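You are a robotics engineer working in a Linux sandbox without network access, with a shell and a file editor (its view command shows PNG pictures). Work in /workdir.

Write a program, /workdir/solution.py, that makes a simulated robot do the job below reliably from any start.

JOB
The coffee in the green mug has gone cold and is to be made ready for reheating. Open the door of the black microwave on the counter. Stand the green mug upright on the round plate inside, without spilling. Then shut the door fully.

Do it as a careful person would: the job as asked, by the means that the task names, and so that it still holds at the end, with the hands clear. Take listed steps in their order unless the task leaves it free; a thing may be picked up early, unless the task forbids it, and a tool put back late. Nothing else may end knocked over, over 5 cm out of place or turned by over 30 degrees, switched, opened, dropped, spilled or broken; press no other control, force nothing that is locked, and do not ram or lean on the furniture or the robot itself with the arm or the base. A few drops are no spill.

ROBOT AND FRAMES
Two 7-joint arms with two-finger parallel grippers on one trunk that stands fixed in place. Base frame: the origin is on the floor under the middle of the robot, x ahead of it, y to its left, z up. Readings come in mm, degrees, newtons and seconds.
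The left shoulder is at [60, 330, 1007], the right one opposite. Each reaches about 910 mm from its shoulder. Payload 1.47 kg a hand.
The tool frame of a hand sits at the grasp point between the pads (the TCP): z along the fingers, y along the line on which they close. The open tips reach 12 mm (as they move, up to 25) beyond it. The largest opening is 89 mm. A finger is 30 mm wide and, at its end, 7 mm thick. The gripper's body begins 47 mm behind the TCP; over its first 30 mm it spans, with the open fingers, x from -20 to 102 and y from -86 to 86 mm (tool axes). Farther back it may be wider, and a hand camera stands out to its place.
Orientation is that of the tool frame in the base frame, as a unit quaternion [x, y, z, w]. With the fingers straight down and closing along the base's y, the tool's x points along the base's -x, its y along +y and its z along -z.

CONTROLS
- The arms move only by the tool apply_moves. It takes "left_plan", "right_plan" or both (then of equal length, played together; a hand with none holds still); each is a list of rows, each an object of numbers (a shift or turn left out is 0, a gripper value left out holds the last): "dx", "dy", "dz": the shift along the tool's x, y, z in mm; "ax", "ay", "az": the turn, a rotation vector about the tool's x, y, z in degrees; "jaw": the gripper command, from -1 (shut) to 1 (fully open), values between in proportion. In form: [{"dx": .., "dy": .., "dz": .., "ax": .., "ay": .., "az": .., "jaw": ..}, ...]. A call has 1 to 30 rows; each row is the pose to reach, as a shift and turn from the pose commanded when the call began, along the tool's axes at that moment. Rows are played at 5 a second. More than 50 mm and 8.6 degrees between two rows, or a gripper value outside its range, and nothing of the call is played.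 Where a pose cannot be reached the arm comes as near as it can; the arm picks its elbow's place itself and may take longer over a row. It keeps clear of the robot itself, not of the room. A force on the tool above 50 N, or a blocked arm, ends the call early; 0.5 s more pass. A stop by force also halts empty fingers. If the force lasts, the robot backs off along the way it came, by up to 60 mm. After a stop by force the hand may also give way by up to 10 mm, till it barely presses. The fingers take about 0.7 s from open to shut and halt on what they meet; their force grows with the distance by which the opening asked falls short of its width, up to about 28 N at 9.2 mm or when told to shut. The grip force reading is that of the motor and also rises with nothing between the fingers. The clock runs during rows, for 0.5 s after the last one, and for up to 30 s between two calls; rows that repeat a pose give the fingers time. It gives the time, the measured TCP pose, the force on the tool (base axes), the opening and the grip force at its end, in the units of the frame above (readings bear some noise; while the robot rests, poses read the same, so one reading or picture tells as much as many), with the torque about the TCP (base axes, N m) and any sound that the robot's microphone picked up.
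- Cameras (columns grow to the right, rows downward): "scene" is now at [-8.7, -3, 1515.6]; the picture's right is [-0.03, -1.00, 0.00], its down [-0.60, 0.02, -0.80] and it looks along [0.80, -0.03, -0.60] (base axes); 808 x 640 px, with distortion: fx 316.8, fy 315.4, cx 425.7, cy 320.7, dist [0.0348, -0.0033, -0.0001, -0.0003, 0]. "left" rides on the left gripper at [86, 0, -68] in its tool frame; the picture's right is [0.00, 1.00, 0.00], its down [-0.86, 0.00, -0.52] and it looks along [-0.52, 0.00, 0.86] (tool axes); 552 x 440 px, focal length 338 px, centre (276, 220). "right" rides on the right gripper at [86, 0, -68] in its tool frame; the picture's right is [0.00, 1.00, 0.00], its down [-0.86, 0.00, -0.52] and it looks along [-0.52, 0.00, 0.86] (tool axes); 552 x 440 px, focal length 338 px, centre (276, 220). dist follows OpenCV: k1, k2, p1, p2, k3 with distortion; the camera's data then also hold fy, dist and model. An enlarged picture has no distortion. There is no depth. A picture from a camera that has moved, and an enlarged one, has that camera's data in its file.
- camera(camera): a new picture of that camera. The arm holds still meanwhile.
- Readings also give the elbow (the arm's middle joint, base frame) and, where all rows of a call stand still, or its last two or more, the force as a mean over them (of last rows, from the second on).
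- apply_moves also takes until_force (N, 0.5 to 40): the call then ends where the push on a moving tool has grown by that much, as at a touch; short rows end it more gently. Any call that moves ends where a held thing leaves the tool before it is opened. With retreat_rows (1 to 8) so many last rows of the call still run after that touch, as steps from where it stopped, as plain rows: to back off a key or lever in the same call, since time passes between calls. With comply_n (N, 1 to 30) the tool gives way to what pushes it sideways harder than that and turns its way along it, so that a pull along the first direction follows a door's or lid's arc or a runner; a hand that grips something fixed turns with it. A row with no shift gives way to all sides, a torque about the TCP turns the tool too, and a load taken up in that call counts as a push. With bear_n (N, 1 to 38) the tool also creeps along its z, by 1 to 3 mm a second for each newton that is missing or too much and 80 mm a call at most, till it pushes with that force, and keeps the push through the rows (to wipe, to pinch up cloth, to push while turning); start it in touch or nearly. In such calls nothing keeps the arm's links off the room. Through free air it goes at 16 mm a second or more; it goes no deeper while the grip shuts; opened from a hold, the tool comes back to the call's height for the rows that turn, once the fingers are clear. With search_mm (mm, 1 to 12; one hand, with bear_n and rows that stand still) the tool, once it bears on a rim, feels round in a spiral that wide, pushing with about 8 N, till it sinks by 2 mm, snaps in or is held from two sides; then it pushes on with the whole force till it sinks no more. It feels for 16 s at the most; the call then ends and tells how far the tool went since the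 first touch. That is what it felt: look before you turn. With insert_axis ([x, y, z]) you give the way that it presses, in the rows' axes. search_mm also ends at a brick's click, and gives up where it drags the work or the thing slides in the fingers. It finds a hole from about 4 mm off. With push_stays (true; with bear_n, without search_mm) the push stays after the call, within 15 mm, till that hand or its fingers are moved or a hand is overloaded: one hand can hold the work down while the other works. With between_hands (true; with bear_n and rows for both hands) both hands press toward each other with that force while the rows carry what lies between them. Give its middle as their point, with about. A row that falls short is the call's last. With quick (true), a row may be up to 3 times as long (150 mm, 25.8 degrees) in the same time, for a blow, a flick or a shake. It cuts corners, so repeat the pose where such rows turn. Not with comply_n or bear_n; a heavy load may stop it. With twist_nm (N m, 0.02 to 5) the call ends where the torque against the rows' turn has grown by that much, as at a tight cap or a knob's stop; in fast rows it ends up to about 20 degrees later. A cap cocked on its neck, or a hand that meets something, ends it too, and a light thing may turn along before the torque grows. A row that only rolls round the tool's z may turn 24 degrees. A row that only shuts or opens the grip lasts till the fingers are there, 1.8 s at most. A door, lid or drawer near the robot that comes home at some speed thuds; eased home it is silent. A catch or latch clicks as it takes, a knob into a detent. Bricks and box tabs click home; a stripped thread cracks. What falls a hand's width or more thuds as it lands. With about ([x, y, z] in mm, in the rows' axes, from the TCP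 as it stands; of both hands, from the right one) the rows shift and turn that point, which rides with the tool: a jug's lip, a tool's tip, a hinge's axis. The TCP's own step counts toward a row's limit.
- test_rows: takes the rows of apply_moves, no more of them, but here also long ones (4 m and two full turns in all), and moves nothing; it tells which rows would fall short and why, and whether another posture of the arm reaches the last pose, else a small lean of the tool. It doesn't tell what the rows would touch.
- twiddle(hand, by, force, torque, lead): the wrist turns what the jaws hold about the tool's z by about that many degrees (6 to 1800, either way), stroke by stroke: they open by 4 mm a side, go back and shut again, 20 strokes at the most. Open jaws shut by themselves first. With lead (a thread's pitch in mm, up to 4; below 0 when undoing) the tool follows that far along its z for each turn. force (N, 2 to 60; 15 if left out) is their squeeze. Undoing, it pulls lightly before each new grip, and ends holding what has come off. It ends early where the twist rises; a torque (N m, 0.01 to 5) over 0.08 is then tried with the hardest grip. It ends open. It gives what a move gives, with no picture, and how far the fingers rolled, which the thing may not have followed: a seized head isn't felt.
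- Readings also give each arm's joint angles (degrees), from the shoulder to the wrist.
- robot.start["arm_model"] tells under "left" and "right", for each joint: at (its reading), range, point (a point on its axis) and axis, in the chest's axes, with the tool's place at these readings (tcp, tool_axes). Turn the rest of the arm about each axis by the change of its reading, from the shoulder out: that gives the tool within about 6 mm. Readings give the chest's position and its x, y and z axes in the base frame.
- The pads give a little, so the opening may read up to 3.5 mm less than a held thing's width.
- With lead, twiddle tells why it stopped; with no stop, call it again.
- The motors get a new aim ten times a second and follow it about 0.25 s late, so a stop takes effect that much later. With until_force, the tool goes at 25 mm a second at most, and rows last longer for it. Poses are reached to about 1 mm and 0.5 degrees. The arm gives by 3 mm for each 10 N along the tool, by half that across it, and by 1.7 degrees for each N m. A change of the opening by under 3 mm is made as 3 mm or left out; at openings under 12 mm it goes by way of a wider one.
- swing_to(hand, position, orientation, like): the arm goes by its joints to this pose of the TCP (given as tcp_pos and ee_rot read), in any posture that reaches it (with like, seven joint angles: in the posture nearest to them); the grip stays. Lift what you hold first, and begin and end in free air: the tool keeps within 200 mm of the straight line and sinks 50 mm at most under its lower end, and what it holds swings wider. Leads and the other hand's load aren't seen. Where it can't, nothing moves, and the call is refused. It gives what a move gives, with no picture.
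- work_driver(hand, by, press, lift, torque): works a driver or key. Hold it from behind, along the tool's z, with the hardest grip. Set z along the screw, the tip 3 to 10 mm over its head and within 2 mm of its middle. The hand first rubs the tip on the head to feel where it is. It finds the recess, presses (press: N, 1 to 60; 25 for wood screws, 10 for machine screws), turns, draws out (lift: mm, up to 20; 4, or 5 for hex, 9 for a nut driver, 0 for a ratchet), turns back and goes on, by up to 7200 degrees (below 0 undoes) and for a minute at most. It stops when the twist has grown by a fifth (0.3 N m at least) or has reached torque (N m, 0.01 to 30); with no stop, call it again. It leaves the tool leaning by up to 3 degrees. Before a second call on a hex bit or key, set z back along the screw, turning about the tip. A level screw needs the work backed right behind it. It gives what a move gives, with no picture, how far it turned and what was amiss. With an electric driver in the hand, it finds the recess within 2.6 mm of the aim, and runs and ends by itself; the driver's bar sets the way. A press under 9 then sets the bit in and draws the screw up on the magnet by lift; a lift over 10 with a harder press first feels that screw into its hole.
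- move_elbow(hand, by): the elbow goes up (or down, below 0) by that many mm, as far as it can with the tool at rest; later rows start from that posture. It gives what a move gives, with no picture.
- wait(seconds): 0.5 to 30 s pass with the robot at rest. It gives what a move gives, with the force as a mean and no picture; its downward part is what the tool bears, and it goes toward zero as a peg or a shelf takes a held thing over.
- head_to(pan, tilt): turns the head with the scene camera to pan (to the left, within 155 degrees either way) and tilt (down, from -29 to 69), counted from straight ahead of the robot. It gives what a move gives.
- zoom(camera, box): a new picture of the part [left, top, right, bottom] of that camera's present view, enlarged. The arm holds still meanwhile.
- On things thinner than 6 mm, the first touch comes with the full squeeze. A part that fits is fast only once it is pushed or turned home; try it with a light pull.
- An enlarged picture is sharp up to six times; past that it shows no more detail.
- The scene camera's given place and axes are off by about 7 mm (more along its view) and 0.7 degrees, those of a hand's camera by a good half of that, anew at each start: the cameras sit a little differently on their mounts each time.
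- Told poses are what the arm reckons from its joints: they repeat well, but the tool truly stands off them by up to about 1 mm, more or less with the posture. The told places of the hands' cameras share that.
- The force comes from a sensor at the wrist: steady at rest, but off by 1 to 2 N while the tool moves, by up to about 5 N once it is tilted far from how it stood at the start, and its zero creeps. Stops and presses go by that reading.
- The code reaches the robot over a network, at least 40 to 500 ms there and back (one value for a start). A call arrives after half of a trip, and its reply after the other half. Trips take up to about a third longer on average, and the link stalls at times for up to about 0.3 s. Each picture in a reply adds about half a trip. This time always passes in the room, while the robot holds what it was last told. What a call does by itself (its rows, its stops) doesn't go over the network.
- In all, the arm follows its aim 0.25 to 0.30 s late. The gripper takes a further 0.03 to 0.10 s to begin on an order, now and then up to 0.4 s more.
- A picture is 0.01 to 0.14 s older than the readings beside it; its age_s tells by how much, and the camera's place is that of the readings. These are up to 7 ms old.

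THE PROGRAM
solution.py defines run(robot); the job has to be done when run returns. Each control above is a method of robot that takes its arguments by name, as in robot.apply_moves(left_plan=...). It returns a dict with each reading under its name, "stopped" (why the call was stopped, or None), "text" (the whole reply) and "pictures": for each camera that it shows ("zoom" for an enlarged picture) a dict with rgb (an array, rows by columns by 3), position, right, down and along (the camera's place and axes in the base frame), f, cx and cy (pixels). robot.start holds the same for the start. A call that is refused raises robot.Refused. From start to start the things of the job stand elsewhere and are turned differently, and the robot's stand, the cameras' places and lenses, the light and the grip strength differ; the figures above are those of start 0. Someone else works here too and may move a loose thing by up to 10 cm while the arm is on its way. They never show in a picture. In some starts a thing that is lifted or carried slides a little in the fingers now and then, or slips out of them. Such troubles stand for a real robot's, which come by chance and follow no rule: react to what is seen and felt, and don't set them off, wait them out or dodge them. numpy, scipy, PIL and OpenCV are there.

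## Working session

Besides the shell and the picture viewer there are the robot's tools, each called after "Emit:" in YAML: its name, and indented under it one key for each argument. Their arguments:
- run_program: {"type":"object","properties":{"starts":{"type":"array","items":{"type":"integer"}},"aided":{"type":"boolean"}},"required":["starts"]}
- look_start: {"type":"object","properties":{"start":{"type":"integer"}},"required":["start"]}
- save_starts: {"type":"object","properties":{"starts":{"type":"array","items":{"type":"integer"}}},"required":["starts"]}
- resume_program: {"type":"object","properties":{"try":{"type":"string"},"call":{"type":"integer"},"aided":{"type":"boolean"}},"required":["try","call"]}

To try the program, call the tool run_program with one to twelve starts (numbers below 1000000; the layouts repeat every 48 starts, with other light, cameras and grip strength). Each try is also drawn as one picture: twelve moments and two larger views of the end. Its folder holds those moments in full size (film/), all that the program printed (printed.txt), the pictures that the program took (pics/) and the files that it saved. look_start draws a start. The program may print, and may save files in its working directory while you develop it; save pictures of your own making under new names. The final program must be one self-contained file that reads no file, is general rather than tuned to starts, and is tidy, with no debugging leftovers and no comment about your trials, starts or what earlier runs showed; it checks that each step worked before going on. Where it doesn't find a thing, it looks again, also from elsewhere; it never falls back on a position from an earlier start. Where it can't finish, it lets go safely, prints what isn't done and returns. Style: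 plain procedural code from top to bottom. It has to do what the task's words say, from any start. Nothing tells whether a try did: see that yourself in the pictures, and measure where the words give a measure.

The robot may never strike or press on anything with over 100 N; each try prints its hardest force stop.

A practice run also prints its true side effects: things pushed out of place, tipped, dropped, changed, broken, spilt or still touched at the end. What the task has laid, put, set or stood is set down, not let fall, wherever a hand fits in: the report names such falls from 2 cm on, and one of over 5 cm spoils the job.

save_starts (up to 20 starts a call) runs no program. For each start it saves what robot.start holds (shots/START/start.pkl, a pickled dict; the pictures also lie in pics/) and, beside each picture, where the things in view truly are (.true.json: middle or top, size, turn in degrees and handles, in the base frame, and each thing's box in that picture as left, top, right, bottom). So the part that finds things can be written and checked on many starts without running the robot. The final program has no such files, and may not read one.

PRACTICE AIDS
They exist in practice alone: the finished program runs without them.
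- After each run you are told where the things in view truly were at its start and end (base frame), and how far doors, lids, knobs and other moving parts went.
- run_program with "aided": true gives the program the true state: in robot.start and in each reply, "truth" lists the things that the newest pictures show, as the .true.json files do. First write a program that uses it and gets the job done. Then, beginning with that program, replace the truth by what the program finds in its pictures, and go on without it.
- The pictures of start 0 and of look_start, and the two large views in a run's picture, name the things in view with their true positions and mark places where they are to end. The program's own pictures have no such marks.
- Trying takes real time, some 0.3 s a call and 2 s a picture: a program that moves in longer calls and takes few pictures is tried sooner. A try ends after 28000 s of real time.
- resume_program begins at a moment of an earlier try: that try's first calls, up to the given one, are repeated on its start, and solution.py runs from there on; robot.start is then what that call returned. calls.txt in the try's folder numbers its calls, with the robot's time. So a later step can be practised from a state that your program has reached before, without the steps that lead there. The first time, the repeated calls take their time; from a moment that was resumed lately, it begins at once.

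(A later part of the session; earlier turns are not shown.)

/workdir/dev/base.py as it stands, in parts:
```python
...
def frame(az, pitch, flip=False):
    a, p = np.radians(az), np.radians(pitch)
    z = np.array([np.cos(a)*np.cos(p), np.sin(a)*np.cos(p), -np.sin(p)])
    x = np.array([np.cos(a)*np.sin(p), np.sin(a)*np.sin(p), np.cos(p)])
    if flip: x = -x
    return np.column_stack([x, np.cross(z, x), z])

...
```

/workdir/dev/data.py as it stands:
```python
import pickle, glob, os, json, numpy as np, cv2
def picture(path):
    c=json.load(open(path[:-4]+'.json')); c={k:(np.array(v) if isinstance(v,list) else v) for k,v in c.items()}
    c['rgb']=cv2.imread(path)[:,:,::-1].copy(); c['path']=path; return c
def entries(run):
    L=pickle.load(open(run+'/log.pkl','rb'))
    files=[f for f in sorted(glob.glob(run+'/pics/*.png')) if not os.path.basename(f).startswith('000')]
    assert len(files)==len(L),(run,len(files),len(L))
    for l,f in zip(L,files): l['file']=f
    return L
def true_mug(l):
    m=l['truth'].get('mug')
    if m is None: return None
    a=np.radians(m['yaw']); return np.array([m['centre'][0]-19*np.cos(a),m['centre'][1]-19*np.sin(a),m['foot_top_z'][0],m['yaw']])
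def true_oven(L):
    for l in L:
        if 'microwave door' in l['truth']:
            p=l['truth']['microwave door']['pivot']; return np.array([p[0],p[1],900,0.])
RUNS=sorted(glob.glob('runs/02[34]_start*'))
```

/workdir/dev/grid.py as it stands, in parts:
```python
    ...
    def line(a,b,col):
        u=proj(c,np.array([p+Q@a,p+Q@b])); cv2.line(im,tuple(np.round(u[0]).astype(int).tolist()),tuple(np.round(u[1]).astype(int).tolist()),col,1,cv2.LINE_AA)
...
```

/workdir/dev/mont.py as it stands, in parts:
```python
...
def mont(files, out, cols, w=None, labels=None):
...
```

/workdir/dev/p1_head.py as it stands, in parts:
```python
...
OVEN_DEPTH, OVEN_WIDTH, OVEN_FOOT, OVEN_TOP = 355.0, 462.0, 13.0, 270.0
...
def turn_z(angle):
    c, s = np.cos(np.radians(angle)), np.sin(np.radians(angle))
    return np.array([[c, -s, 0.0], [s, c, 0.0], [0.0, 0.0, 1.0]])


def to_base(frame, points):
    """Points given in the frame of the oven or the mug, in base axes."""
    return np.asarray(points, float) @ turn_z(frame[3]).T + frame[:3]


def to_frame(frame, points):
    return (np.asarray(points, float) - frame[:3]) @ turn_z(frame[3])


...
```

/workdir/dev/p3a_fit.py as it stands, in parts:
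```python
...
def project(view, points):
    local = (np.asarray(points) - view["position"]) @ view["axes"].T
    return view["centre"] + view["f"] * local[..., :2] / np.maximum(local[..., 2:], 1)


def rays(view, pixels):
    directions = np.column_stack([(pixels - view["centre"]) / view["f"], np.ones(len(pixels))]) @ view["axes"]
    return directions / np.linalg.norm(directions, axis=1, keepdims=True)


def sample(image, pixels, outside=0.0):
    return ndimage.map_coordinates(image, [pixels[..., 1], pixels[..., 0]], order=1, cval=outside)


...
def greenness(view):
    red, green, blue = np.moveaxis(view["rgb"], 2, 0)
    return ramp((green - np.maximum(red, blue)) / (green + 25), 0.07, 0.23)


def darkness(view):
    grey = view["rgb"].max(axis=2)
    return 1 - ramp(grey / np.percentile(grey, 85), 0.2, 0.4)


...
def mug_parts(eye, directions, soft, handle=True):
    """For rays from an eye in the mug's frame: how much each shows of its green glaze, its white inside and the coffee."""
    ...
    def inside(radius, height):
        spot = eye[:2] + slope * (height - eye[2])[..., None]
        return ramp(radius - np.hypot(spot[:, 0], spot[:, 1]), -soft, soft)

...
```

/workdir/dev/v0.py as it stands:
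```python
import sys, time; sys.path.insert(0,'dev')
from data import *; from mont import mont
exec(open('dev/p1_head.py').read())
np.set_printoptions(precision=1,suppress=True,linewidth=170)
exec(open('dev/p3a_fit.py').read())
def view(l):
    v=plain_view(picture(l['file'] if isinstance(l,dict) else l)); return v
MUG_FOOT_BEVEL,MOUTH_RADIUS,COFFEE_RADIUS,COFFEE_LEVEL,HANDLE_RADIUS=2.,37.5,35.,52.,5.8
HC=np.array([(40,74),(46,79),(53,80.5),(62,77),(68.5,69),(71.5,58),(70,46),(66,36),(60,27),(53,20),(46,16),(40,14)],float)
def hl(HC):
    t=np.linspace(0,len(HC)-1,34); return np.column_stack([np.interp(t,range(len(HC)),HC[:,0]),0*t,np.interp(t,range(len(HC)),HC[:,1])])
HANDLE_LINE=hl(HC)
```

View /workdir/dev/m1.png

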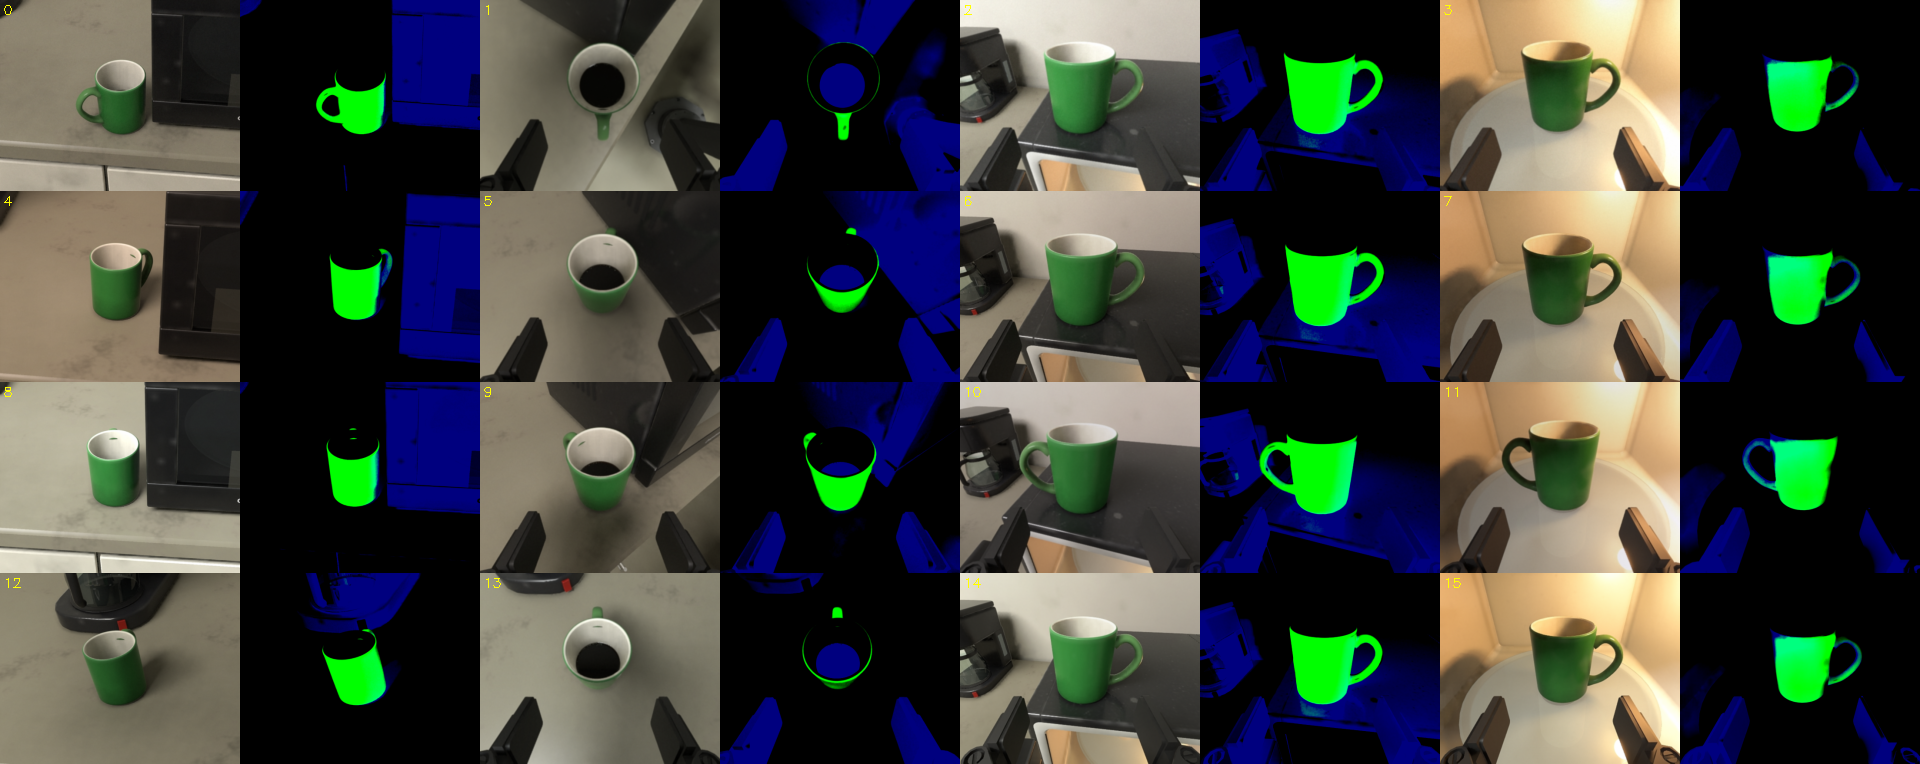

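```bash
cd /workdir; python3 - <<'E'
s=open('dev/p3a_fit.py').read()
s=s.replace('''    red, green, blue = np.moveaxis(view["rgb"], 2, 0)
''','''    colours = view["rgb"][::4, ::4].reshape(-1, 3)
    white = np.median(colours[colours.min(axis=1) >= np.percentile(colours.min(axis=1), 60)], axis=0) + 1
    red, green, blue = np.moveaxis(view["rgb"] * white.mean() / white, 2, 0)
''').replace("0.07, 0.23)","0.09, 0.27)")
s+='''

def mug_evidence(view, middle, half, count):
    """About so many rays round a point: directions, their spacing there, and how green, dark and unobstructed each looks."""
    distance = np.linalg.norm(middle - view["position"])
    corners = project(view, middle + half * np.vstack([view["axes"][:2], -view["axes"][:2]]))
    low, high = np.maximum(corners.min(axis=0), 0), np.minimum(corners.max(axis=0), np.array(view["rgb"].shape[1::-1]) - 1)
    if (high - low).min() < 8:
        return None
    spacing = max(np.sqrt((high - low).prod() / count), 1.0)
    pixels = np.stack(np.meshgrid(*(np.arange(a, b, spacing) for a, b in zip(low, high))), axis=-1).reshape(-1, 2)
    green, dark, free = (sample(cv2.GaussianBlur(view[name], (0, 0), spacing / 2), pixels) for name in ("green", "dark", "free"))
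    return {"eye": view["position"], "rays": rays(view, pixels), "soft": spacing * distance / view["f"],
            "green": green, "dark": dark, "free": np.maximum(free, green)}


def mug_shown(evidence, mug, handle=True):
    return mug_parts(to_frame(mug, evidence["eye"]), evidence["rays"] @ turn_z(mug[3]), evidence["soft"], handle)


def mug_score(evidence, mug, handle=True):
    glaze, white, coffee = mug_shown(evidence, mug, handle)
    green, dark = evidence["green"], evidence["dark"]
    return evidence["free"] @ (glaze * (2 * green - 1) + coffee * (1.5 * dark - 1) + white * (0.5 - 1.5 * np.maximum(green, dark)))


def mug_misfit(evidence, mug):
    glaze, white, coffee = mug_shown(evidence, mug)
    green, dark, free = evidence["green"], evidence["dark"], evidence["free"]
    return np.r_[free * (glaze - green), free * (white + coffee) * (1 - glaze) * (coffee - dark * (1 - green))]
'''
open('dev/p3a_fit.py','w').write(s)
E
cat > dev/t2.py <<'E'
exec(open('dev/v0.py').read())
S=[]
for run in RUNS[:9]:
    L=entries(run); M=[l for l in L if l['tag']=='mug']
    for l in M[:-1]:
        m=true_mug(l); h=l['camera']; p=l['pose'][h]
        if m is None or l['now'][h+'_grip_width']<85: continue
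        d=np.linalg.norm(p[:3]-m[:3]-[0,0,55])
        if not 85<d<125: continue
        v=view(l); v['green'],v['dark']=greenness(v).astype(np.float32),darkness(v).astype(np.float32); v['free']=np.ones_like(v['dark'])
        e=mug_evidence(v,m[:3]+[0,0,50],85,9000); S.append([e,m,m.copy(),l,v])
print(len(S))
def setp(x):
    global MUG_FOOT_BEVEL,MOUTH_RADIUS,COFFEE_RADIUS,COFFEE_LEVEL,HANDLE_RADIUS,HANDLE_LINE
    MUG_FOOT_BEVEL,MOUTH_RADIUS,COFFEE_RADIUS,COFFEE_LEVEL,HANDLE_RADIUS=x[:5]; HANDLE_LINE=hl(x[5:].reshape(-1,2))
x=x0=np.r_[2,37.5,35,52,5.8,HC.ravel()]
for it in range(4):
    for s in S:
        r=optimize.least_squares(lambda d:np.r_[mug_misfit(s[0],s[2]+d),0.3*(s[2]+d-s[1])[2:]],np.zeros(4),diff_step=None,x_scale=1,max_nfev=15); s[2]=s[2]+r.x
    def f(y): setp(y); return np.concatenate([mug_misfit(s[0],s[2]) for s in S]+[(y-x0)*np.r_[[0]*5,[1]*24]])
    r=optimize.least_squares(f,x,max_nfev=4); x=r.x; setp(x); print(r.cost,x,flush=True)
for s in S: print(s[3]['file'][5:], round(s[3]['pose'][s[3]['camera']][4]), s[4]['axes']@(s[2]-s[1])[:3], round(s[2][3]-s[1][3],1))
ims=[]
for s in S[:12]:
    v=s[4]; H,W=v['dark'].shape; px=np.stack(np.meshgrid(np.arange(W),np.arange(H)),-1).reshape(-1,2)
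    g,w,c=[a.reshape(H,W) for a in mug_shown(dict(eye=v['position'],rays=rays(v,px),soft=.3),s[2])]
    im=v['rgb'][:,:,::-1].astype(np.uint8).copy()
    for a,col in ((g,(0,0,255)),(c,(255,128,0))): im[cv2.Canny((a>.5).astype(np.uint8)*255,50,100)>0]=col
    ims.append(im)
mont(ims,'dev/m1.png',4,480)
E
time python3 dev/t2.py
```

```text
49
1091.6384518185657 [ 2.7 38.3 33.8 48.5  4.8 40.8 72.4 44.5 79.2 53.5 81.  61.4 77.6 69.2 69.6 73.  57.7 71.  45.8 66.  35.9 60.  27.  53.1 20.  45.7 16.7 40.2 12.6]
937.6291539822553 [ 2.8 38.4 33.9 43.3  4.7 41.  72.2 44.2 79.  53.6 80.9 61.3 77.6 69.2 69.5 72.9 57.6 71.  45.8 66.  36.  60.  27.1 53.  19.8 45.1 16.8 40.4 12.1]
864.8331912773835 [ 2.9 38.4 34.2 38.4  4.7 41.  72.2 44.1 78.9 53.4 80.8 61.3 77.5 69.  69.4 72.7 57.6 70.9 45.8 65.9 36.  59.9 27.2 52.8 19.7 45.  16.9 40.4 12.1]
826.3634295917797 [ 2.9 38.5 34.4 35.5  4.7 40.9 72.1 44.2 78.9 53.5 80.8 61.3 77.4 68.9 69.2 72.7 57.6 70.9 45.8 65.9 36.  59.9 27.2 52.8 19.7 45.  17.  40.5 12.1]
023_start0/pics/026_left.png 45 [3.2 0.4 4.8] 0.5
023_start0/pics/043_left.png 45 [3.9 0.7 6.4] -0.7
023_start0/pics/050_left.png 8 [ 0.6 -0.4  3. ] 0.5
023_start0/pics/069_left.png 8 [ 2.  -0.2 -0.2] 0.5
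023_start0/pics/099_right.png 3 [-3.8 -3.5 -1.5] 0.1
023_start0/pics/101_right.png 3 [-3.6 -3.5 -1.8] -0.2
023_start4/pics/026_left.png 45 [-4.   0.8  8.5] 0.3
023_start4/pics/043_left.png 45 [-2.5  0.5  8.9] 0.2
023_start4/pics/050_left.png 8 [-2.7 -0.8  6. ] -0.1
023_start4/pics/069_left.png 8 [-3.1 -0.7  3.4] 0.4
023_start4/pics/100_right.png 3 [ 1.  -0.4  8.6] 0.8
023_start4/pics/102_right.png 3 [ 1.2 -0.7  8. ] 1.5
024_start1/pics/027_left.png 8 [-3.9 -2.1 10.3] -0.0
024_start1/pics/046_left.png 8 [-3.1 -0.3  6.6] -0.2
024_start1/pics/078_right.png 3 [-1.4  4.   1.8] -0.5
024_start1/pics/081_right.png 3 [-1.5  3.9  1.7] -0.5
024_start16/pics/028_left.png 8 [ 5.1 -0.7  4.6] 0.1
024_start16/pics/047_left.png 8 [ 5. -0.  3.] -0.4
024_start16/pics/079_right.png 3 [ 1.1 -0.5 -0.3] -0.0
024_start16/pics/081_right.png 3 [ 1.2 -1.2 -0.9] 0.6
024_start27/pics/027_left.png 8 [-1.3 -0.7  2.3] 0.4
024_start27/pics/046_left.png 8 [-2.8  0.5 -1.6] 0.7
024_start27/pics/079_right.png 3 [-0.6  3.  -1.8] -0.3
024_start27/pics/081_right.png 3 [-0.1  3.  -2.2] -0.4
024_start28/pics/026_left.png 8 [ 2.8 -1.  -5. ] 0.4
024_start28/pics/043_left.png 8 [ 2.2 -1.  -5.3] 0.2
024_start28/pics/051_left.png 8 [ 3.1 -1.  -5.3] 0.2
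024_start28/pics/070_left.png 8 [ 2.6 -0.6 -6.1] -0.8
024_start28/pics/101_right.png 3 [ 4.2  1.1 -0.9] -0.9
024_start28/pics/104_right.png 3 [ 4.3  0.8 -1.5] -0.5
024_start3/pics/026_left.png 55 [ 0.7 -0.1  8.4] 0.1
024_start3/pics/043_left.png 55 [-0.6 -2.3  8.8] -1.6
024_start3/pics/051_left.png 8 [-1.1 -0.6  7.7] -0.8
024_start3/pics/071_left.png 8 [-0.4 -0.6  5.5] -0.3
024_start3/pics/103_right.png 3 [ 2.6 -0.5  2.1] 0.0
024_start3/pics/105_right.png 3 [ 3.  -0.8  1.4] -0.1
024_start37/pics/026_left.png 55 [ 2.6 -3.6  3.7] 0.5
024_start37/pics/041_left.png 55 [ 2.  -3.6  3.4] 0.8
024_start37/pics/058_left.png 55 [ 2.1 -2.8  4.8] 0.3
024_start37/pics/065_left.png 8 [ 4.7 -6.   1.5] -0.0
024_start37/pics/084_left.png 8 [ 3.6 -5.6 -0. ] 0.3
024_start37/pics/115_right.png 3 [-2.   0.4 -0.7] -0.1
024_start37/pics/117_right.png 3 [-1.7  0.1 -1.1] 0.7
024_start42/pics/029_left.png 25 [-1.3  3.2  8.6] 1.5
024_start42/pics/047_left.png 25 [-1.6  1.6 14.2] 0.8
024_start42/pics/055_left.png 8 [-2.3  1.5  4.6] 0.0
024_start42/pics/074_left.png 8 [-1.8  1.7  1.7] -0.4
024_start42/pics/104_right.png 3 [ 0.9 -0.8  1. ] -0.5
024_start42/pics/107_right.png 3 [ 0.8 -1.   0.8] -0.4
real	1m36.969s
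user	2m50.279s
sys	0m9.604s
```

View /workdir/dev/m1.png

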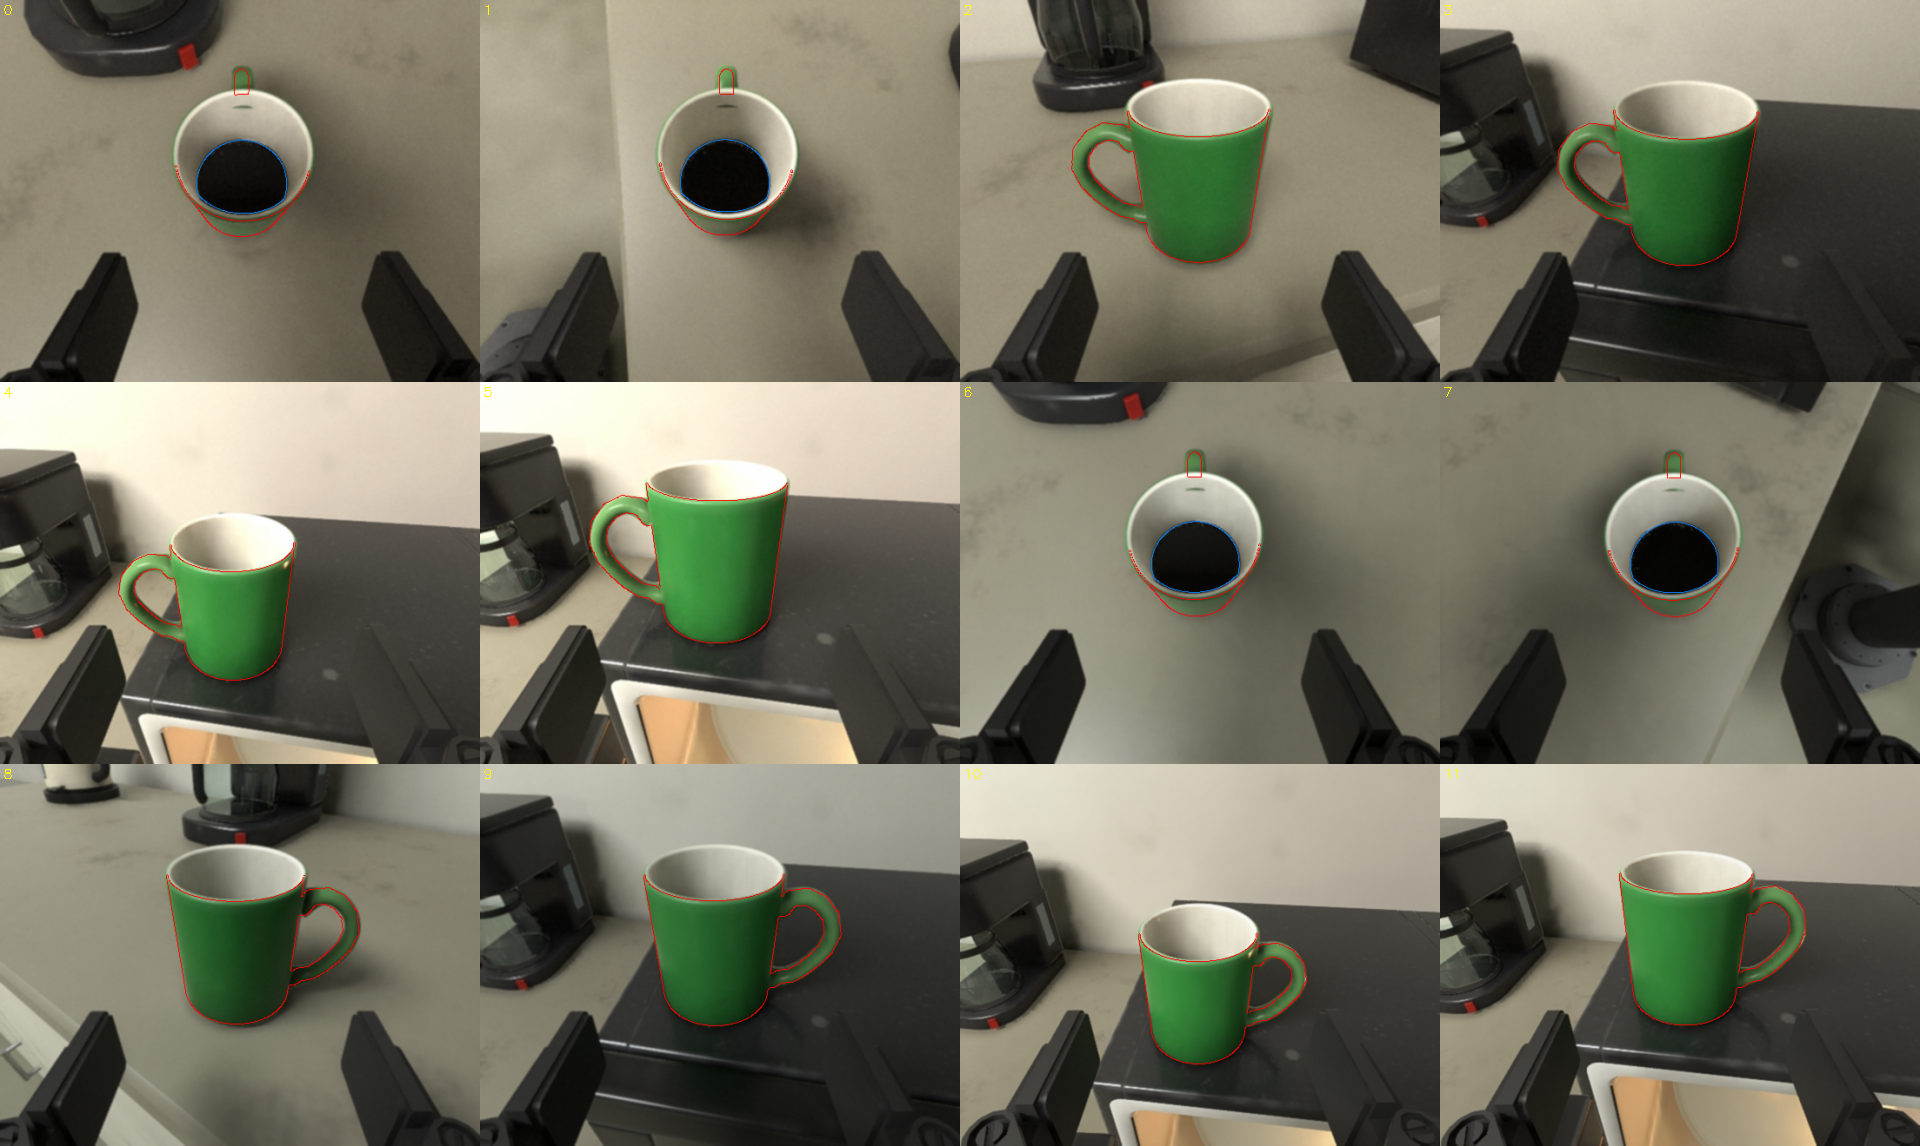

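```bash
cd /workdir; cat > dev/t3.py <<'E'
exec(open('dev/v0.py').read())
L=entries('runs/024_start37'); l=L[2]; v=view(l)
im=cv2.resize(np.clip(255*(v['rgb'][240:,:,::-1]/200)**0.55,0,255).astype(np.uint8),None,fx=3,fy=3,interpolation=cv2.INTER_CUBIC)
p=l['pose']['left']; R=Rotation.from_quat(l['now']['left_ee_rot']).as_matrix(); print(l['now']['left_grip_width'],R.T@(v['position']-l['now']['left_tcp_pos']),v['axes']@R)
for s in(-1,1):
    pts=np.array([(15,51.4*s,-30),(15,51.4*s,12),(15,44.4*s,12),(-15,44.4*s,12),(-15,44.4*s,-30)])@R.T+l['now']['left_tcp_pos']
    q=(project(v,pts)-[0,240]+.5)*3-.5; cv2.polylines(im,[q.round().astype(np.int32)],False,(0,0,255),1)
top=im
ims=[f'shots/{s}/pics/000_{h}.png' for s in range(0,48,6) for h in('left','right')]
mont(ims,'dev/m2.png',8,207); cv2.imwrite('dev/m1.png',np.vstack([top,cv2.imread('dev/m2.png')]))
E
python3 dev/t3.py
```

```text
88.8 [ 86.5   0.3 -67.4] [[ 0.   1.   0. ]
 [-0.9  0.  -0.5]
 [-0.5  0.   0.9]]
```

View /workdir/dev/m1.png

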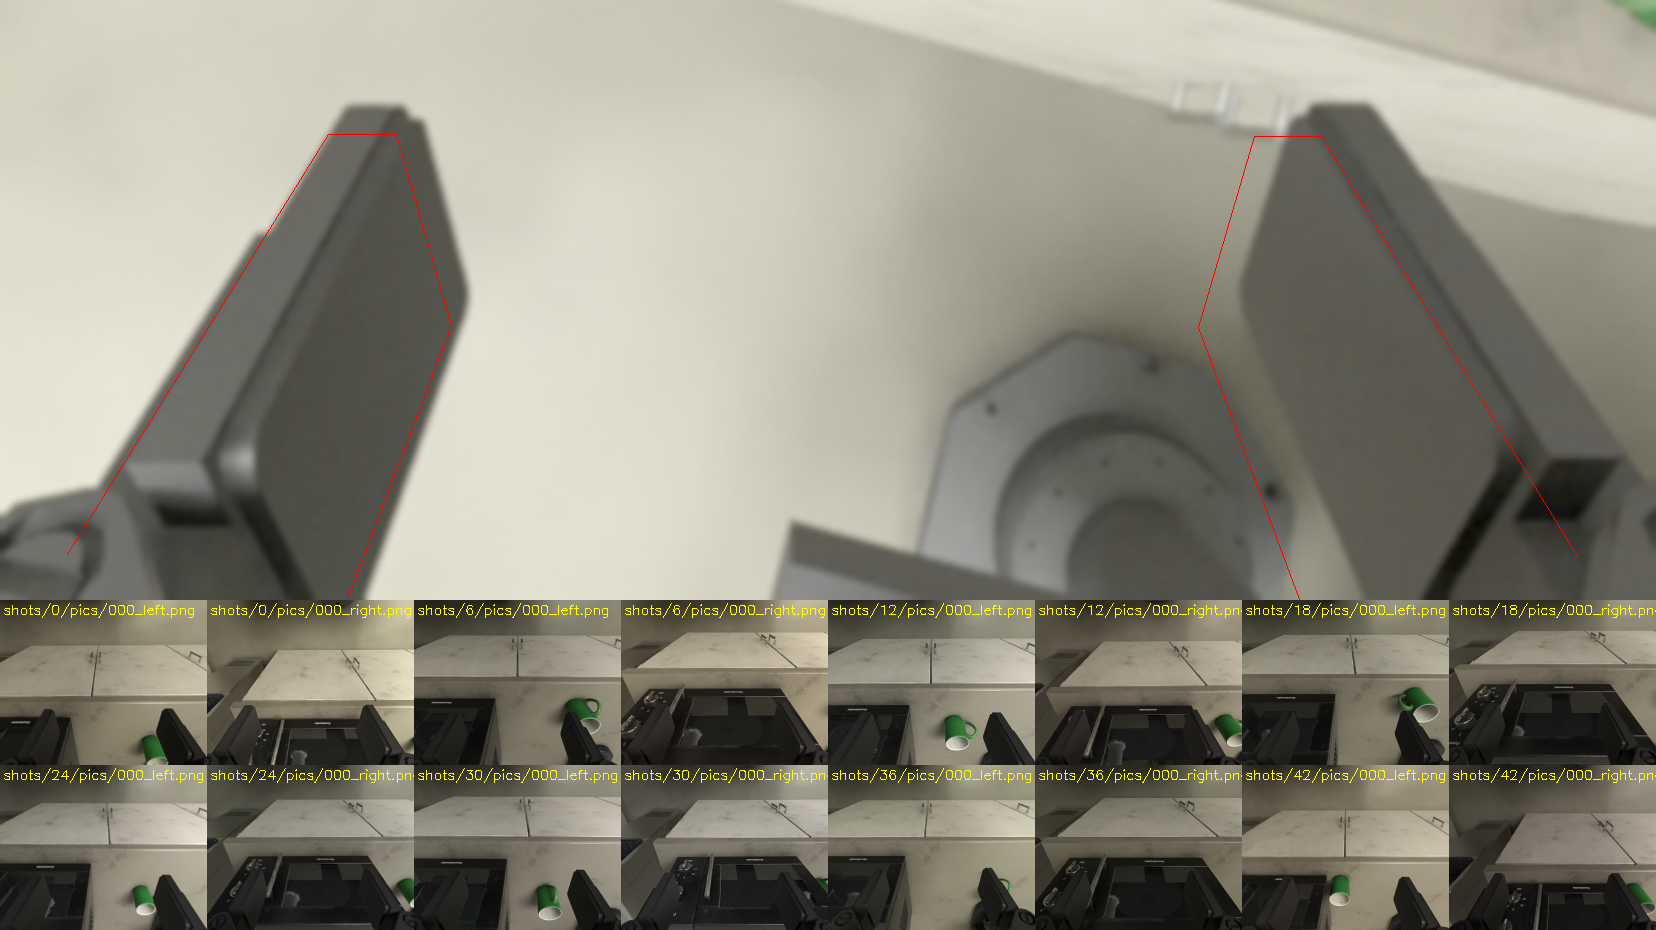

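```bash
cd /workdir; cat >> dev/p3a_fit.py <<'E'


# ---------------------------------------------------------------- fitting dark outlines

def contrast(image, edges, width):
    """For each edge between two pixels: how much brighter it is outside (clockwise outlines) than inside."""
    start, run = edges[..., :1, :], edges[..., 1:, :] - edges[..., :1, :]
    outward = width * run[..., ::-1] * [1, -1] / (np.linalg.norm(run, axis=-1, keepdims=True) + 1e-6)
    points = start + run * np.linspace(0.08, 0.92, 24)[:, None]
    return (sample(image, points + outward) - sample(image, points - outward)).mean(axis=-1)


def fit_outline(view, edges_of, spread, widths):
    """The changes, of about that spread, that lay the edges on a dark thing's outline; and each edge's contrast there."""
    changes = np.zeros(len(spread))
    for width in widths:
        image = cv2.GaussianBlur(view["grey"], (0, 0), width * 0.7)
        changes = optimize.minimize(
            lambda c: 0.0005 * ((c / spread) ** 2).sum() - contrast(image, project(view, edges_of(c)), width).mean(), changes,
            method="Nelder-Mead", options={"initial_simplex": changes + np.vstack([0 * changes, np.diag(spread) * width / 12]),
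                                           "xatol": 0.03, "fatol": 1e-4}).x
    return changes, contrast(view["grey"], project(view, edges_of(changes)), 3)


def oven_edges(view, oven):
    """The edges that make the shut oven's outline in this view, in the oven's frame."""
    corners = np.array([(x, y, z) for x in (0, OVEN_DEPTH) for y in (-OVEN_WIDTH, 0) for z in (OVEN_FOOT, OVEN_TOP)])
    ring = cv2.convexHull(project(view, to_base(oven, corners)).astype(np.float32), returnPoints=False).ravel()
    return corners[np.column_stack([ring, np.roll(ring, -1)])]
E
python3 - <<'E'
s=open('/workdir/dev/p3a_fit.py').read()
s=s.replace('''def sample(image, pixels, outside=0.0):
    return ndimage.map_coordinates(image, [pixels[..., 1], pixels[..., 0]], order=1, cval=outside)''','''def sample(image, pixels):
    return ndimage.map_coordinates(image, [pixels[..., 1], pixels[..., 0]], order=1, mode="nearest")''')
open('/workdir/dev/p3a_fit.py','w').write(s)
s=open('/workdir/dev/v0.py').read()
s=s.replace("l)); return v","l)); g=v['rgb'].mean(axis=2); v['grey']=(g/np.percentile(g,85)).astype(np.float32); v['green'],v['dark']=greenness(v).astype(np.float32),darkness(v).astype(np.float32); v['free']=np.ones_like(v['dark']); return v")
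s=s.replace("import sys, time;","import os; os.environ['OMP_NUM_THREADS']=os.environ['OPENBLAS_NUM_THREADS']='1'\nimport sys, time;")
s+='''
MUG_FOOT_BEVEL,MOUTH_RADIUS,COFFEE_RADIUS,COFFEE_LEVEL,HANDLE_RADIUS=2.9,38.5,34.5,33.,5.
HC=np.array([40.9,72.1,44.2,78.9,53.5,80.8,61.3,77.4,68.9,69.2,72.7,57.6,70.9,45.8,65.9,36.,59.9,27.2,52.8,19.7,45.,17.,40.5,12.1]).reshape(-1,2); HANDLE_LINE=hl(HC)
def draw(v,edges,k=1):
    im=cv2.resize(v['rgb'][:,:,::-1].astype(np.uint8),None,fx=k,fy=k)
    for a,b in (project(v,edges)+.5)*k-.5: cv2.line(im,tuple((a*16).astype(int).tolist()),tuple((b*16).astype(int).tolist()),(0,0,255),1,cv2.LINE_AA,4)
    return im
def tool(l,h): return Rotation.from_quat(l['now'][h+'_ee_rot']).as_matrix(), np.array(l['now'][h+'_tcp_pos'])
'''
open('/workdir/dev/v0.py','w').write(s)
E
cat > dev/t4.py <<'E'
exec(open('dev/v0.py').read())
def fedges(x):
    yo,zt,zp,xp,yi=x
    E=np.array([[(15,yo,0),(15,yo,zt)],[(15,yo,zt),(15,yi+2.5,zt)],[(13,yi,zp),(-12,yi,zp)],[(-xp,yi,9),(-xp,yi,-12)]],float)
    return np.vstack([E*[1,-1,1],E[:,::-1]])
x=np.array([51.4,12,11.5,14.5,44.4]); S=[]
for run in RUNS:
    L=entries(run)
    for l in (L[2],L[4]):
        if l['tag'] in('calib','oven'): S.append([l,view(l),None])
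def fit(s,x):
    R,t=tool(s[0],'left'); E=fedges(x)@R.T+t
    return fit_outline(s[1],lambda c:E+c@s[1]['axes'],np.array([4,4,7.]),(10,5,2.5,1.5))
for it in range(3):
    t0=time.time()
    for s in S: s[2],s[3:]=(lambda r:(r[0],[r[1]]))(fit(s,x))
    print(time.time()-t0)
    ims=[cv2.GaussianBlur(s[1]['grey'],(0,0),1) for s in S]
    def cost(y):
        y=np.r_[y,44.4]; tot=0
        for s,im in zip(S,ims):
            R,t=tool(s[0],'left'); tot-=contrast(im,project(s[1],fedges(y)@R.T+t+s[2]@s[1]['axes']),1.5).mean()
        return tot
    x=np.r_[optimize.minimize(cost,x[:4],method='Nelder-Mead',options=dict(xatol=.02,fatol=1e-3)).x,44.4]; print(x)
for a,b in zip(S[::2],S[1::2]): print(a[0]['file'][5:16],a[2],b[2],(a[3]*10).round(),(b[3]*10).round())
print(np.mean([s[2] for s in S],0))
ims=[]
for s in S[:9]:
    R,t=tool(s[0],'left'); ims.append(draw(s[1],fedges(x)@R.T+t+s[2]@s[1]['axes'])[240:])
mont(ims,'dev/m1.png',3,552)
E
python3 dev/t4.py
```

```text
0.6985061168670654
[51.7 11.7 12.1 14.5 44.4]
0.6768105030059814
[51.7 11.7 12.1 14.6 44.4]
0.6668336391448975
[51.7 11.7 12.1 14.6 44.4]
023_start0/ [ 4.3  0.3 -2.4] [ 3.5  0.5 -1.6] [6. 6. 7. 8. 3. 4. 3. 0.] [3. 5. 6. 6. 2. 2. 3. 3.]
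023_start4/ [-3.7  0.8  2.1] [-3.4  1.   2.2] [ 7.  7.  8.  9.  7.  6.  3. -0.] [5. 5. 5. 6. 1. 3. 6. 1.]
024_start1/ [-1.9  1.2  5.1] [-2.   1.8  4.7] [ 7.  7.  8.  8.  4.  5.  3. -0.] [5. 5. 6. 6. 3. 3. 6. 4.]
024_start16 [3.3 0.8 1. ] [3.2 1.  0.7] [ 7.  7.  8.  9.  4.  6.  3. -0.] [5. 5. 6. 6. 1. 2. 3. 2.]
024_start27 [-1.5  1.1 -1.9] [-0.4  1.  -0.2] [ 7.  7.  8.  9.  7.  6.  3. -0.] [6. 6. 6. 7. 1. 2. 3. 1.]
024_start28 [ 1.1  0.  -8.1] [ 1.8 -0.1 -8.3] [7. 7. 8. 9. 7. 6. 4. 1.] [5. 5. 6. 6. 1. 1. 2. 1.]
024_start3/ [-0.   0.6  5.5] [1.1 1.  5. ] [ 7.  7.  8.  9.  5.  6.  3. -0.] [5. 6. 7. 4. 2. 3. 5. 2.]
024_start37 [ 3.5 -3.8 -2.4] [ 3.  -4.5 -1.7] [6. 7. 8. 9. 7. 7. 3. 1.] [6. 6. 6. 6. 1. 2. 3. 2.]
024_start42 [-0.1  3.2 -0.1] [-0.3  4.2  0. ] [ 7.  7.  8.  9.  3.  4.  3. -0.] [6. 6. 6. 6. 2. 3. 4. 3.]
024_start43 [ 5.6 -0.6 -4. ] [ 4.9 -0.6 -3.7] [7. 7. 8. 8. 5. 7. 3. 1.] [5. 5. 6. 6. 1. 2. 3. 1.]
024_start5/ [ 2.2  0.5 -0.2] [ 1.7  2.1 -0.1] [ 7.  7.  8.  8.  4.  4.  3. -0.] [6. 5. 6. 6. 2. 3. 4. 3.]
024_start6/ [-4.3  3.8  1.5] [-4.3  4.7  0.9] [ 7.  7.  8.  9.  5.  8.  2. -0.] [6. 6. 6. 1. 1. 2. 5. 1.]
024_start7/ [-1.2  0.   2.7] [-0.4 -0.4  2.8] [ 7.  7.  8.  9.  7.  6.  3. -0.] [6. 6. 6. 6. 1. 2. 5. 1.]
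024_start9/ [ 1.5 -2.  -8.6] [ 3.2 -1.6 -8.8] [7. 7. 8. 9. 6. 7. 3. 1.] [5. 6. 6. 6. 1. 2. 3. 2.]
[ 0.7  0.6 -0.6]
```

View /workdir/dev/m1.png

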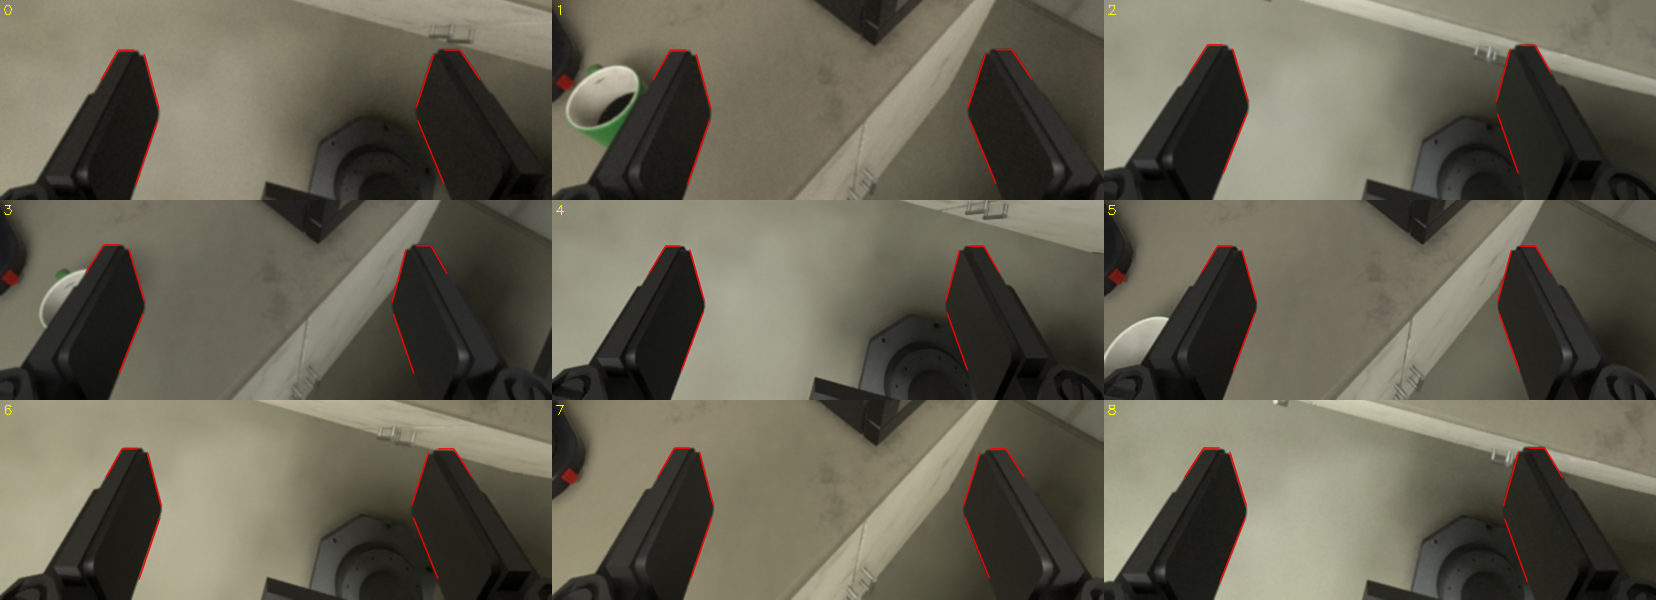

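```bash
cd /workdir; cat >> dev/v0.py <<'E'
FE=np.array([[(15,51.7,0),(15,51.7,11.7)],[(15,51.7,11.7),(15,47,11.7)],[(13,44.4,12),(-12,44.4,12)],[(-14.6,44.4,9),(-14.6,44.4,-12)]],float)
FINGER_EDGES=np.vstack([FE*[1,-1,1],FE[:,::-1]])
def offset(l,h='left'):
    v=view(l); R,t=tool(l,h); E=FINGER_EDGES@R.T+t
    return fit_outline(v,lambda c:E+c@v['axes'],np.array([4,4,7.]),(10,5,2.5,1.5))[0]
def cview(l,off):
    v=view(l); v['position']=v['position']-off@v['axes']; return v
E
cat > dev/t5.py <<'E'
exec(open('dev/v0.py').read())
np.set_printoptions(precision=2)
for run in RUNS[:3]:
    L=entries(run)
    for l in (L[2],L[4],L[8],L[9]):
        v=picture(l['file']); R,t=tool(l,'left'); print(R.T@(v['position']-t), R.T@v['along'],v['age_s'],l['now']['left_grip_width'],end=' | ')
    print()
np.set_printoptions(precision=1)
S=[]
for run in RUNS:
    L=entries(run); off=(offset(L[2])+offset(L[4]))/2
    for l in L:
        if l['tag']!='mug' or l['camera']!='left': continue
        m=true_mug(l); p=l['pose']['left']
        if m is None or l['now']['left_grip_width']<85: continue
        d=np.linalg.norm(p[:3]-m[:3]-[0,0,55])
        if not 40<d<125: continue
        v=cview(l,off); e=mug_evidence(v,m[:3]+[0,0,50],85,5000); S.append([e,m,m.copy(),l,v['axes'],d])
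print(len(S))
def setp(x):
    global MUG_FOOT_BEVEL,MOUTH_RADIUS,COFFEE_RADIUS,COFFEE_LEVEL,HANDLE_RADIUS,MUG_RADIUS,MUG_HEIGHT
    MUG_FOOT_BEVEL,MOUTH_RADIUS,COFFEE_RADIUS,COFFEE_LEVEL,HANDLE_RADIUS,MUG_RADIUS,MUG_HEIGHT=x
x=np.r_[2.9,38.5,34.5,32,5,39,95]
for it in range(4):
    for s in S:
        r=optimize.least_squares(lambda d:np.r_[mug_misfit(s[0],s[2]+d),[1,1,1,0]*(s[2]+d-s[1])],np.zeros(4),max_nfev=8); s[2]=s[2]+r.x
    def f(y): setp(np.r_[y,39,95]); return np.concatenate([mug_misfit(s[0],s[2]) for s in S])
    r=optimize.least_squares(f,x[:5],max_nfev=4); x=np.r_[r.x,39,95]; setp(x); print(r.cost,x,flush=True)
D={}
for s in S:
    m=s[2]+optimize.least_squares(lambda d:mug_misfit(s[0],s[2]+d),np.zeros(4),max_nfev=12).x
    p=s[3]['pose']['left']; D.setdefault((round(p[4]/20),s[5]>85,bool(m[2]>1000)),[]).append(np.r_[turn_z(p[3]).T@(m-s[1])[:3],m[3]-s[1][3]])
for k in sorted(D): print(k,len(D[k]),np.mean(D[k],0),np.std(D[k],0),np.abs(D[k]).max(0))
E
time python3 dev/t5.py
```

```text
[ 86.96  -0.04 -67.18] [-0.52  0.    0.86] 0.021 88.8 | [ 86.15  -0.75 -66.78] [-0.52  0.    0.86] 0.04 88.8 | [ 86.89   0.16 -66.72] [-0.52  0.    0.86] 0.033 88.8 | [ 86.95  -0.24 -66.66] [-0.52  0.    0.86] 0.035 88.8 | 
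[ 85.94  -0.93 -67.72] [-0.52  0.    0.86] 0.025 88.9 | [ 85.78  -0.53 -67.8 ] [-0.52 -0.    0.86] 0.042 88.9 | [ 85.75  -1.23 -67.54] [-0.52 -0.    0.85] 0.022 88.9 | [ 86.18  -0.09 -67.43] [-0.52 -0.    0.86] 0.044 88.9 | 
[ 86.55  -0.79 -67.41] [-0.52  0.    0.85] 0.037 88.7 | [ 86.06  -0.79 -68.35] [-0.52  0.    0.86] 0.043 88.7 | [ 86.15  -0.67 -67.95] [-0.52 -0.    0.86] 0.046 88.7 | [ 86.66  -1.13 -67.6 ] [-0.52 -0.    0.86] 0.024 88.7 | 
66
761.1019237766761 [ 4.7 38.4 34.5 31.8  4.7 39.  95. ]
766.543776660071 [ 5.4 38.3 34.5 31.5  4.7 39.  95. ]
771.1032586482727 [ 5.6 38.3 34.5 31.4  4.7 39.  95. ]
773.8252331391196 [ 5.8 38.3 34.5 31.4  4.7 39.  95. ]
(0, np.False_, False) 15 [ 2.7  0.  -0.9 -0.1] [1.2 1.8 0.6 0.5] [5.4 2.8 2.5 1.1]
(0, np.True_, False) 17 [ 2.5 -0.  -0.9  0.1] [1.  1.6 0.9 1.2] [4.8 3.3 3.6 2.1]
(0, np.True_, True) 14 [ 0.3  0.3  0.5 -0.1] [0.7 1.3 0.6 1.1] [1.6 2.2 1.4 1.7]
(1, np.False_, False) 1 [ 2.   1.2 -1.5 -0.2] [0. 0. 0. 0.] [2.  1.2 1.5 0.2]
(1, np.True_, False) 2 [ 5.8  1.2 -5.   0.2] [2.5 0.1 2.4 0.1] [8.3 1.3 7.3 0.3]
(2, np.False_, False) 3 [ 1.8  0.2 -1.1  0.1] [0.2 0.3 0.9 0.5] [2.1 0.6 1.9 0.6]
(2, np.True_, False) 6 [ 2.5  0.  -3.4  0.1] [1.3 0.6 0.8 0.5] [4.5 1.1 5.  0.9]
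(3, np.False_, False) 3 [ 0.2  0.3 -0.9  0.3] [0.7 0.5 0.1 0.5] [1.1 0.8 1.  0.8]
(3, np.True_, False) 5 [ 1.1  0.8 -2.2  0.1] [1.5 0.6 0.5 0.8] [3.9 1.3 3.1 1.4]
real	0m28.106s
user	0m26.497s
sys	0m1.043s
```

```bash
cd /workdir; cat > dev/t6.py <<'E'
exec(open('dev/v0.py').read())
ims=[]; A=[]
for run in RUNS:
    L=entries(run); off=(offset(L[2])+offset(L[4]))/2; o=true_oven(L); out=run[5:]
    for l,v,sp in ((L[1],view(L[1]),[15,15,.5,2]),(L[4],cview(L[4],off),[15,15,10,2]),(L[4],cview(L[4],off),[15,15,.3,2])):
        E=oven_edges(v,o); c,k=fit_outline(v,lambda c:to_base(o+c,E),np.array(sp,float),(12,6,3,1.5)); out+=f' {c}'; A.append(c)
        if len(ims)<4 and sp[2]>.4: ims.append(cv2.resize(draw(v,to_base(o+c,E),2),(960,765))); print(k)
    print(out)
A=np.array(A).reshape(-1,3,4); print(A.mean(0),A.std(0))
mont(ims,'dev/m1.png',2,900)
E
python3 dev/t6.py
```

```text
[0.2 0.  0.3 0.4 0.5 0.5]
[0.1 0.2 0.3 0.6 0.5 0.1]
023_start0 [ 4.3 -7.4 -0.6  0.4] [ 2.3 -4.1 -7.8  0.8] [-17.2  -8.4  -0.6   3.2]
[-0.   0.3  0.5  0.5  0.   0. ]
[0.1 0.2 0.4 0.6 0.5 0.1]
023_start4 [-1.3  5.8 -0.9 -0.8] [ 1.3 -3.7 -7.2  0.5] [-15.   -1.7  -0.5   1.4]
024_start1 [-42.7   1.8  -1.5   6.1] [ 2.  -2.6 -4.2  0.2] [ 0.8  2.7 -1.  -0.6]
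024_start16 [-5.8 -7.  -0.4 -0.2] [ 1.1 -4.2 -2.7 -0.1] [-1.3 -4.1 -0.9  0.1]
024_start27 [  0.9 -10.3  -1.2  -1. ] [ 2.6 -3.9 -7.9  0.5] [-15.2  -1.3  -0.4   1.5]
024_start28 [-4.6 11.7 -1.9  0.5] [ 1.1 -3.9 -6.   0.5] [-12.8  -8.8  -0.7   2.4]
024_start3 [19.3  2.9 -5.9 -0. ] [ 1.7 -3.6 -1.1 -0.2] [ 0.7 -3.9 -0.5 -0. ]
024_start37 [-2.9 -2.6  0.1 -0.8] [ 6.3 -4.4 -0.9  0.8] [ 5.  -4.7 -0.2  0.9]
024_start42 [17.  12.4  0.4  0.5] [ 3.2 -3.6 -2.5  0.3] [ 0.7 -3.6 -0.7  0.6]
024_start43 [-3.1  0.9 -1.1 -0.9] [ 3.9 -4.  -5.   0.1] [-0.6 -3.3 -1.3  0.6]
024_start5 [ 1.9  8.6  0.9 -0.9] [ 2.2 -4.7 -4.7  0.1] [-1.2 -3.3 -1.   0.2]
024_start6 [17.2  3.1  2.2 -0.9] [ 2.1 -3.1 -7.8 -0.2] [-14.2  -1.6  -0.6   0.9]
024_start7 [10.4 15.4 -0.6  0.3] [ 5.3  0.3 -0.9 -0.5] [ 4.2  0.8 -0.3 -0.5]
024_start9 [ 9.7 -2.7 -2.2 -0.2] [ 1.7 -3.8 -3.6  0.1] [-0.9 -3.3 -1.1  0.3]
[[ 1.4  2.3 -0.9  0.1]
 [ 2.6 -3.5 -4.4  0.2]
 [-4.8 -3.2 -0.7  0.8]] [[14.8  7.6  1.8  1.7]
 [ 1.5  1.2  2.5  0.4]
 [ 7.8  2.9  0.3  1. ]]
```

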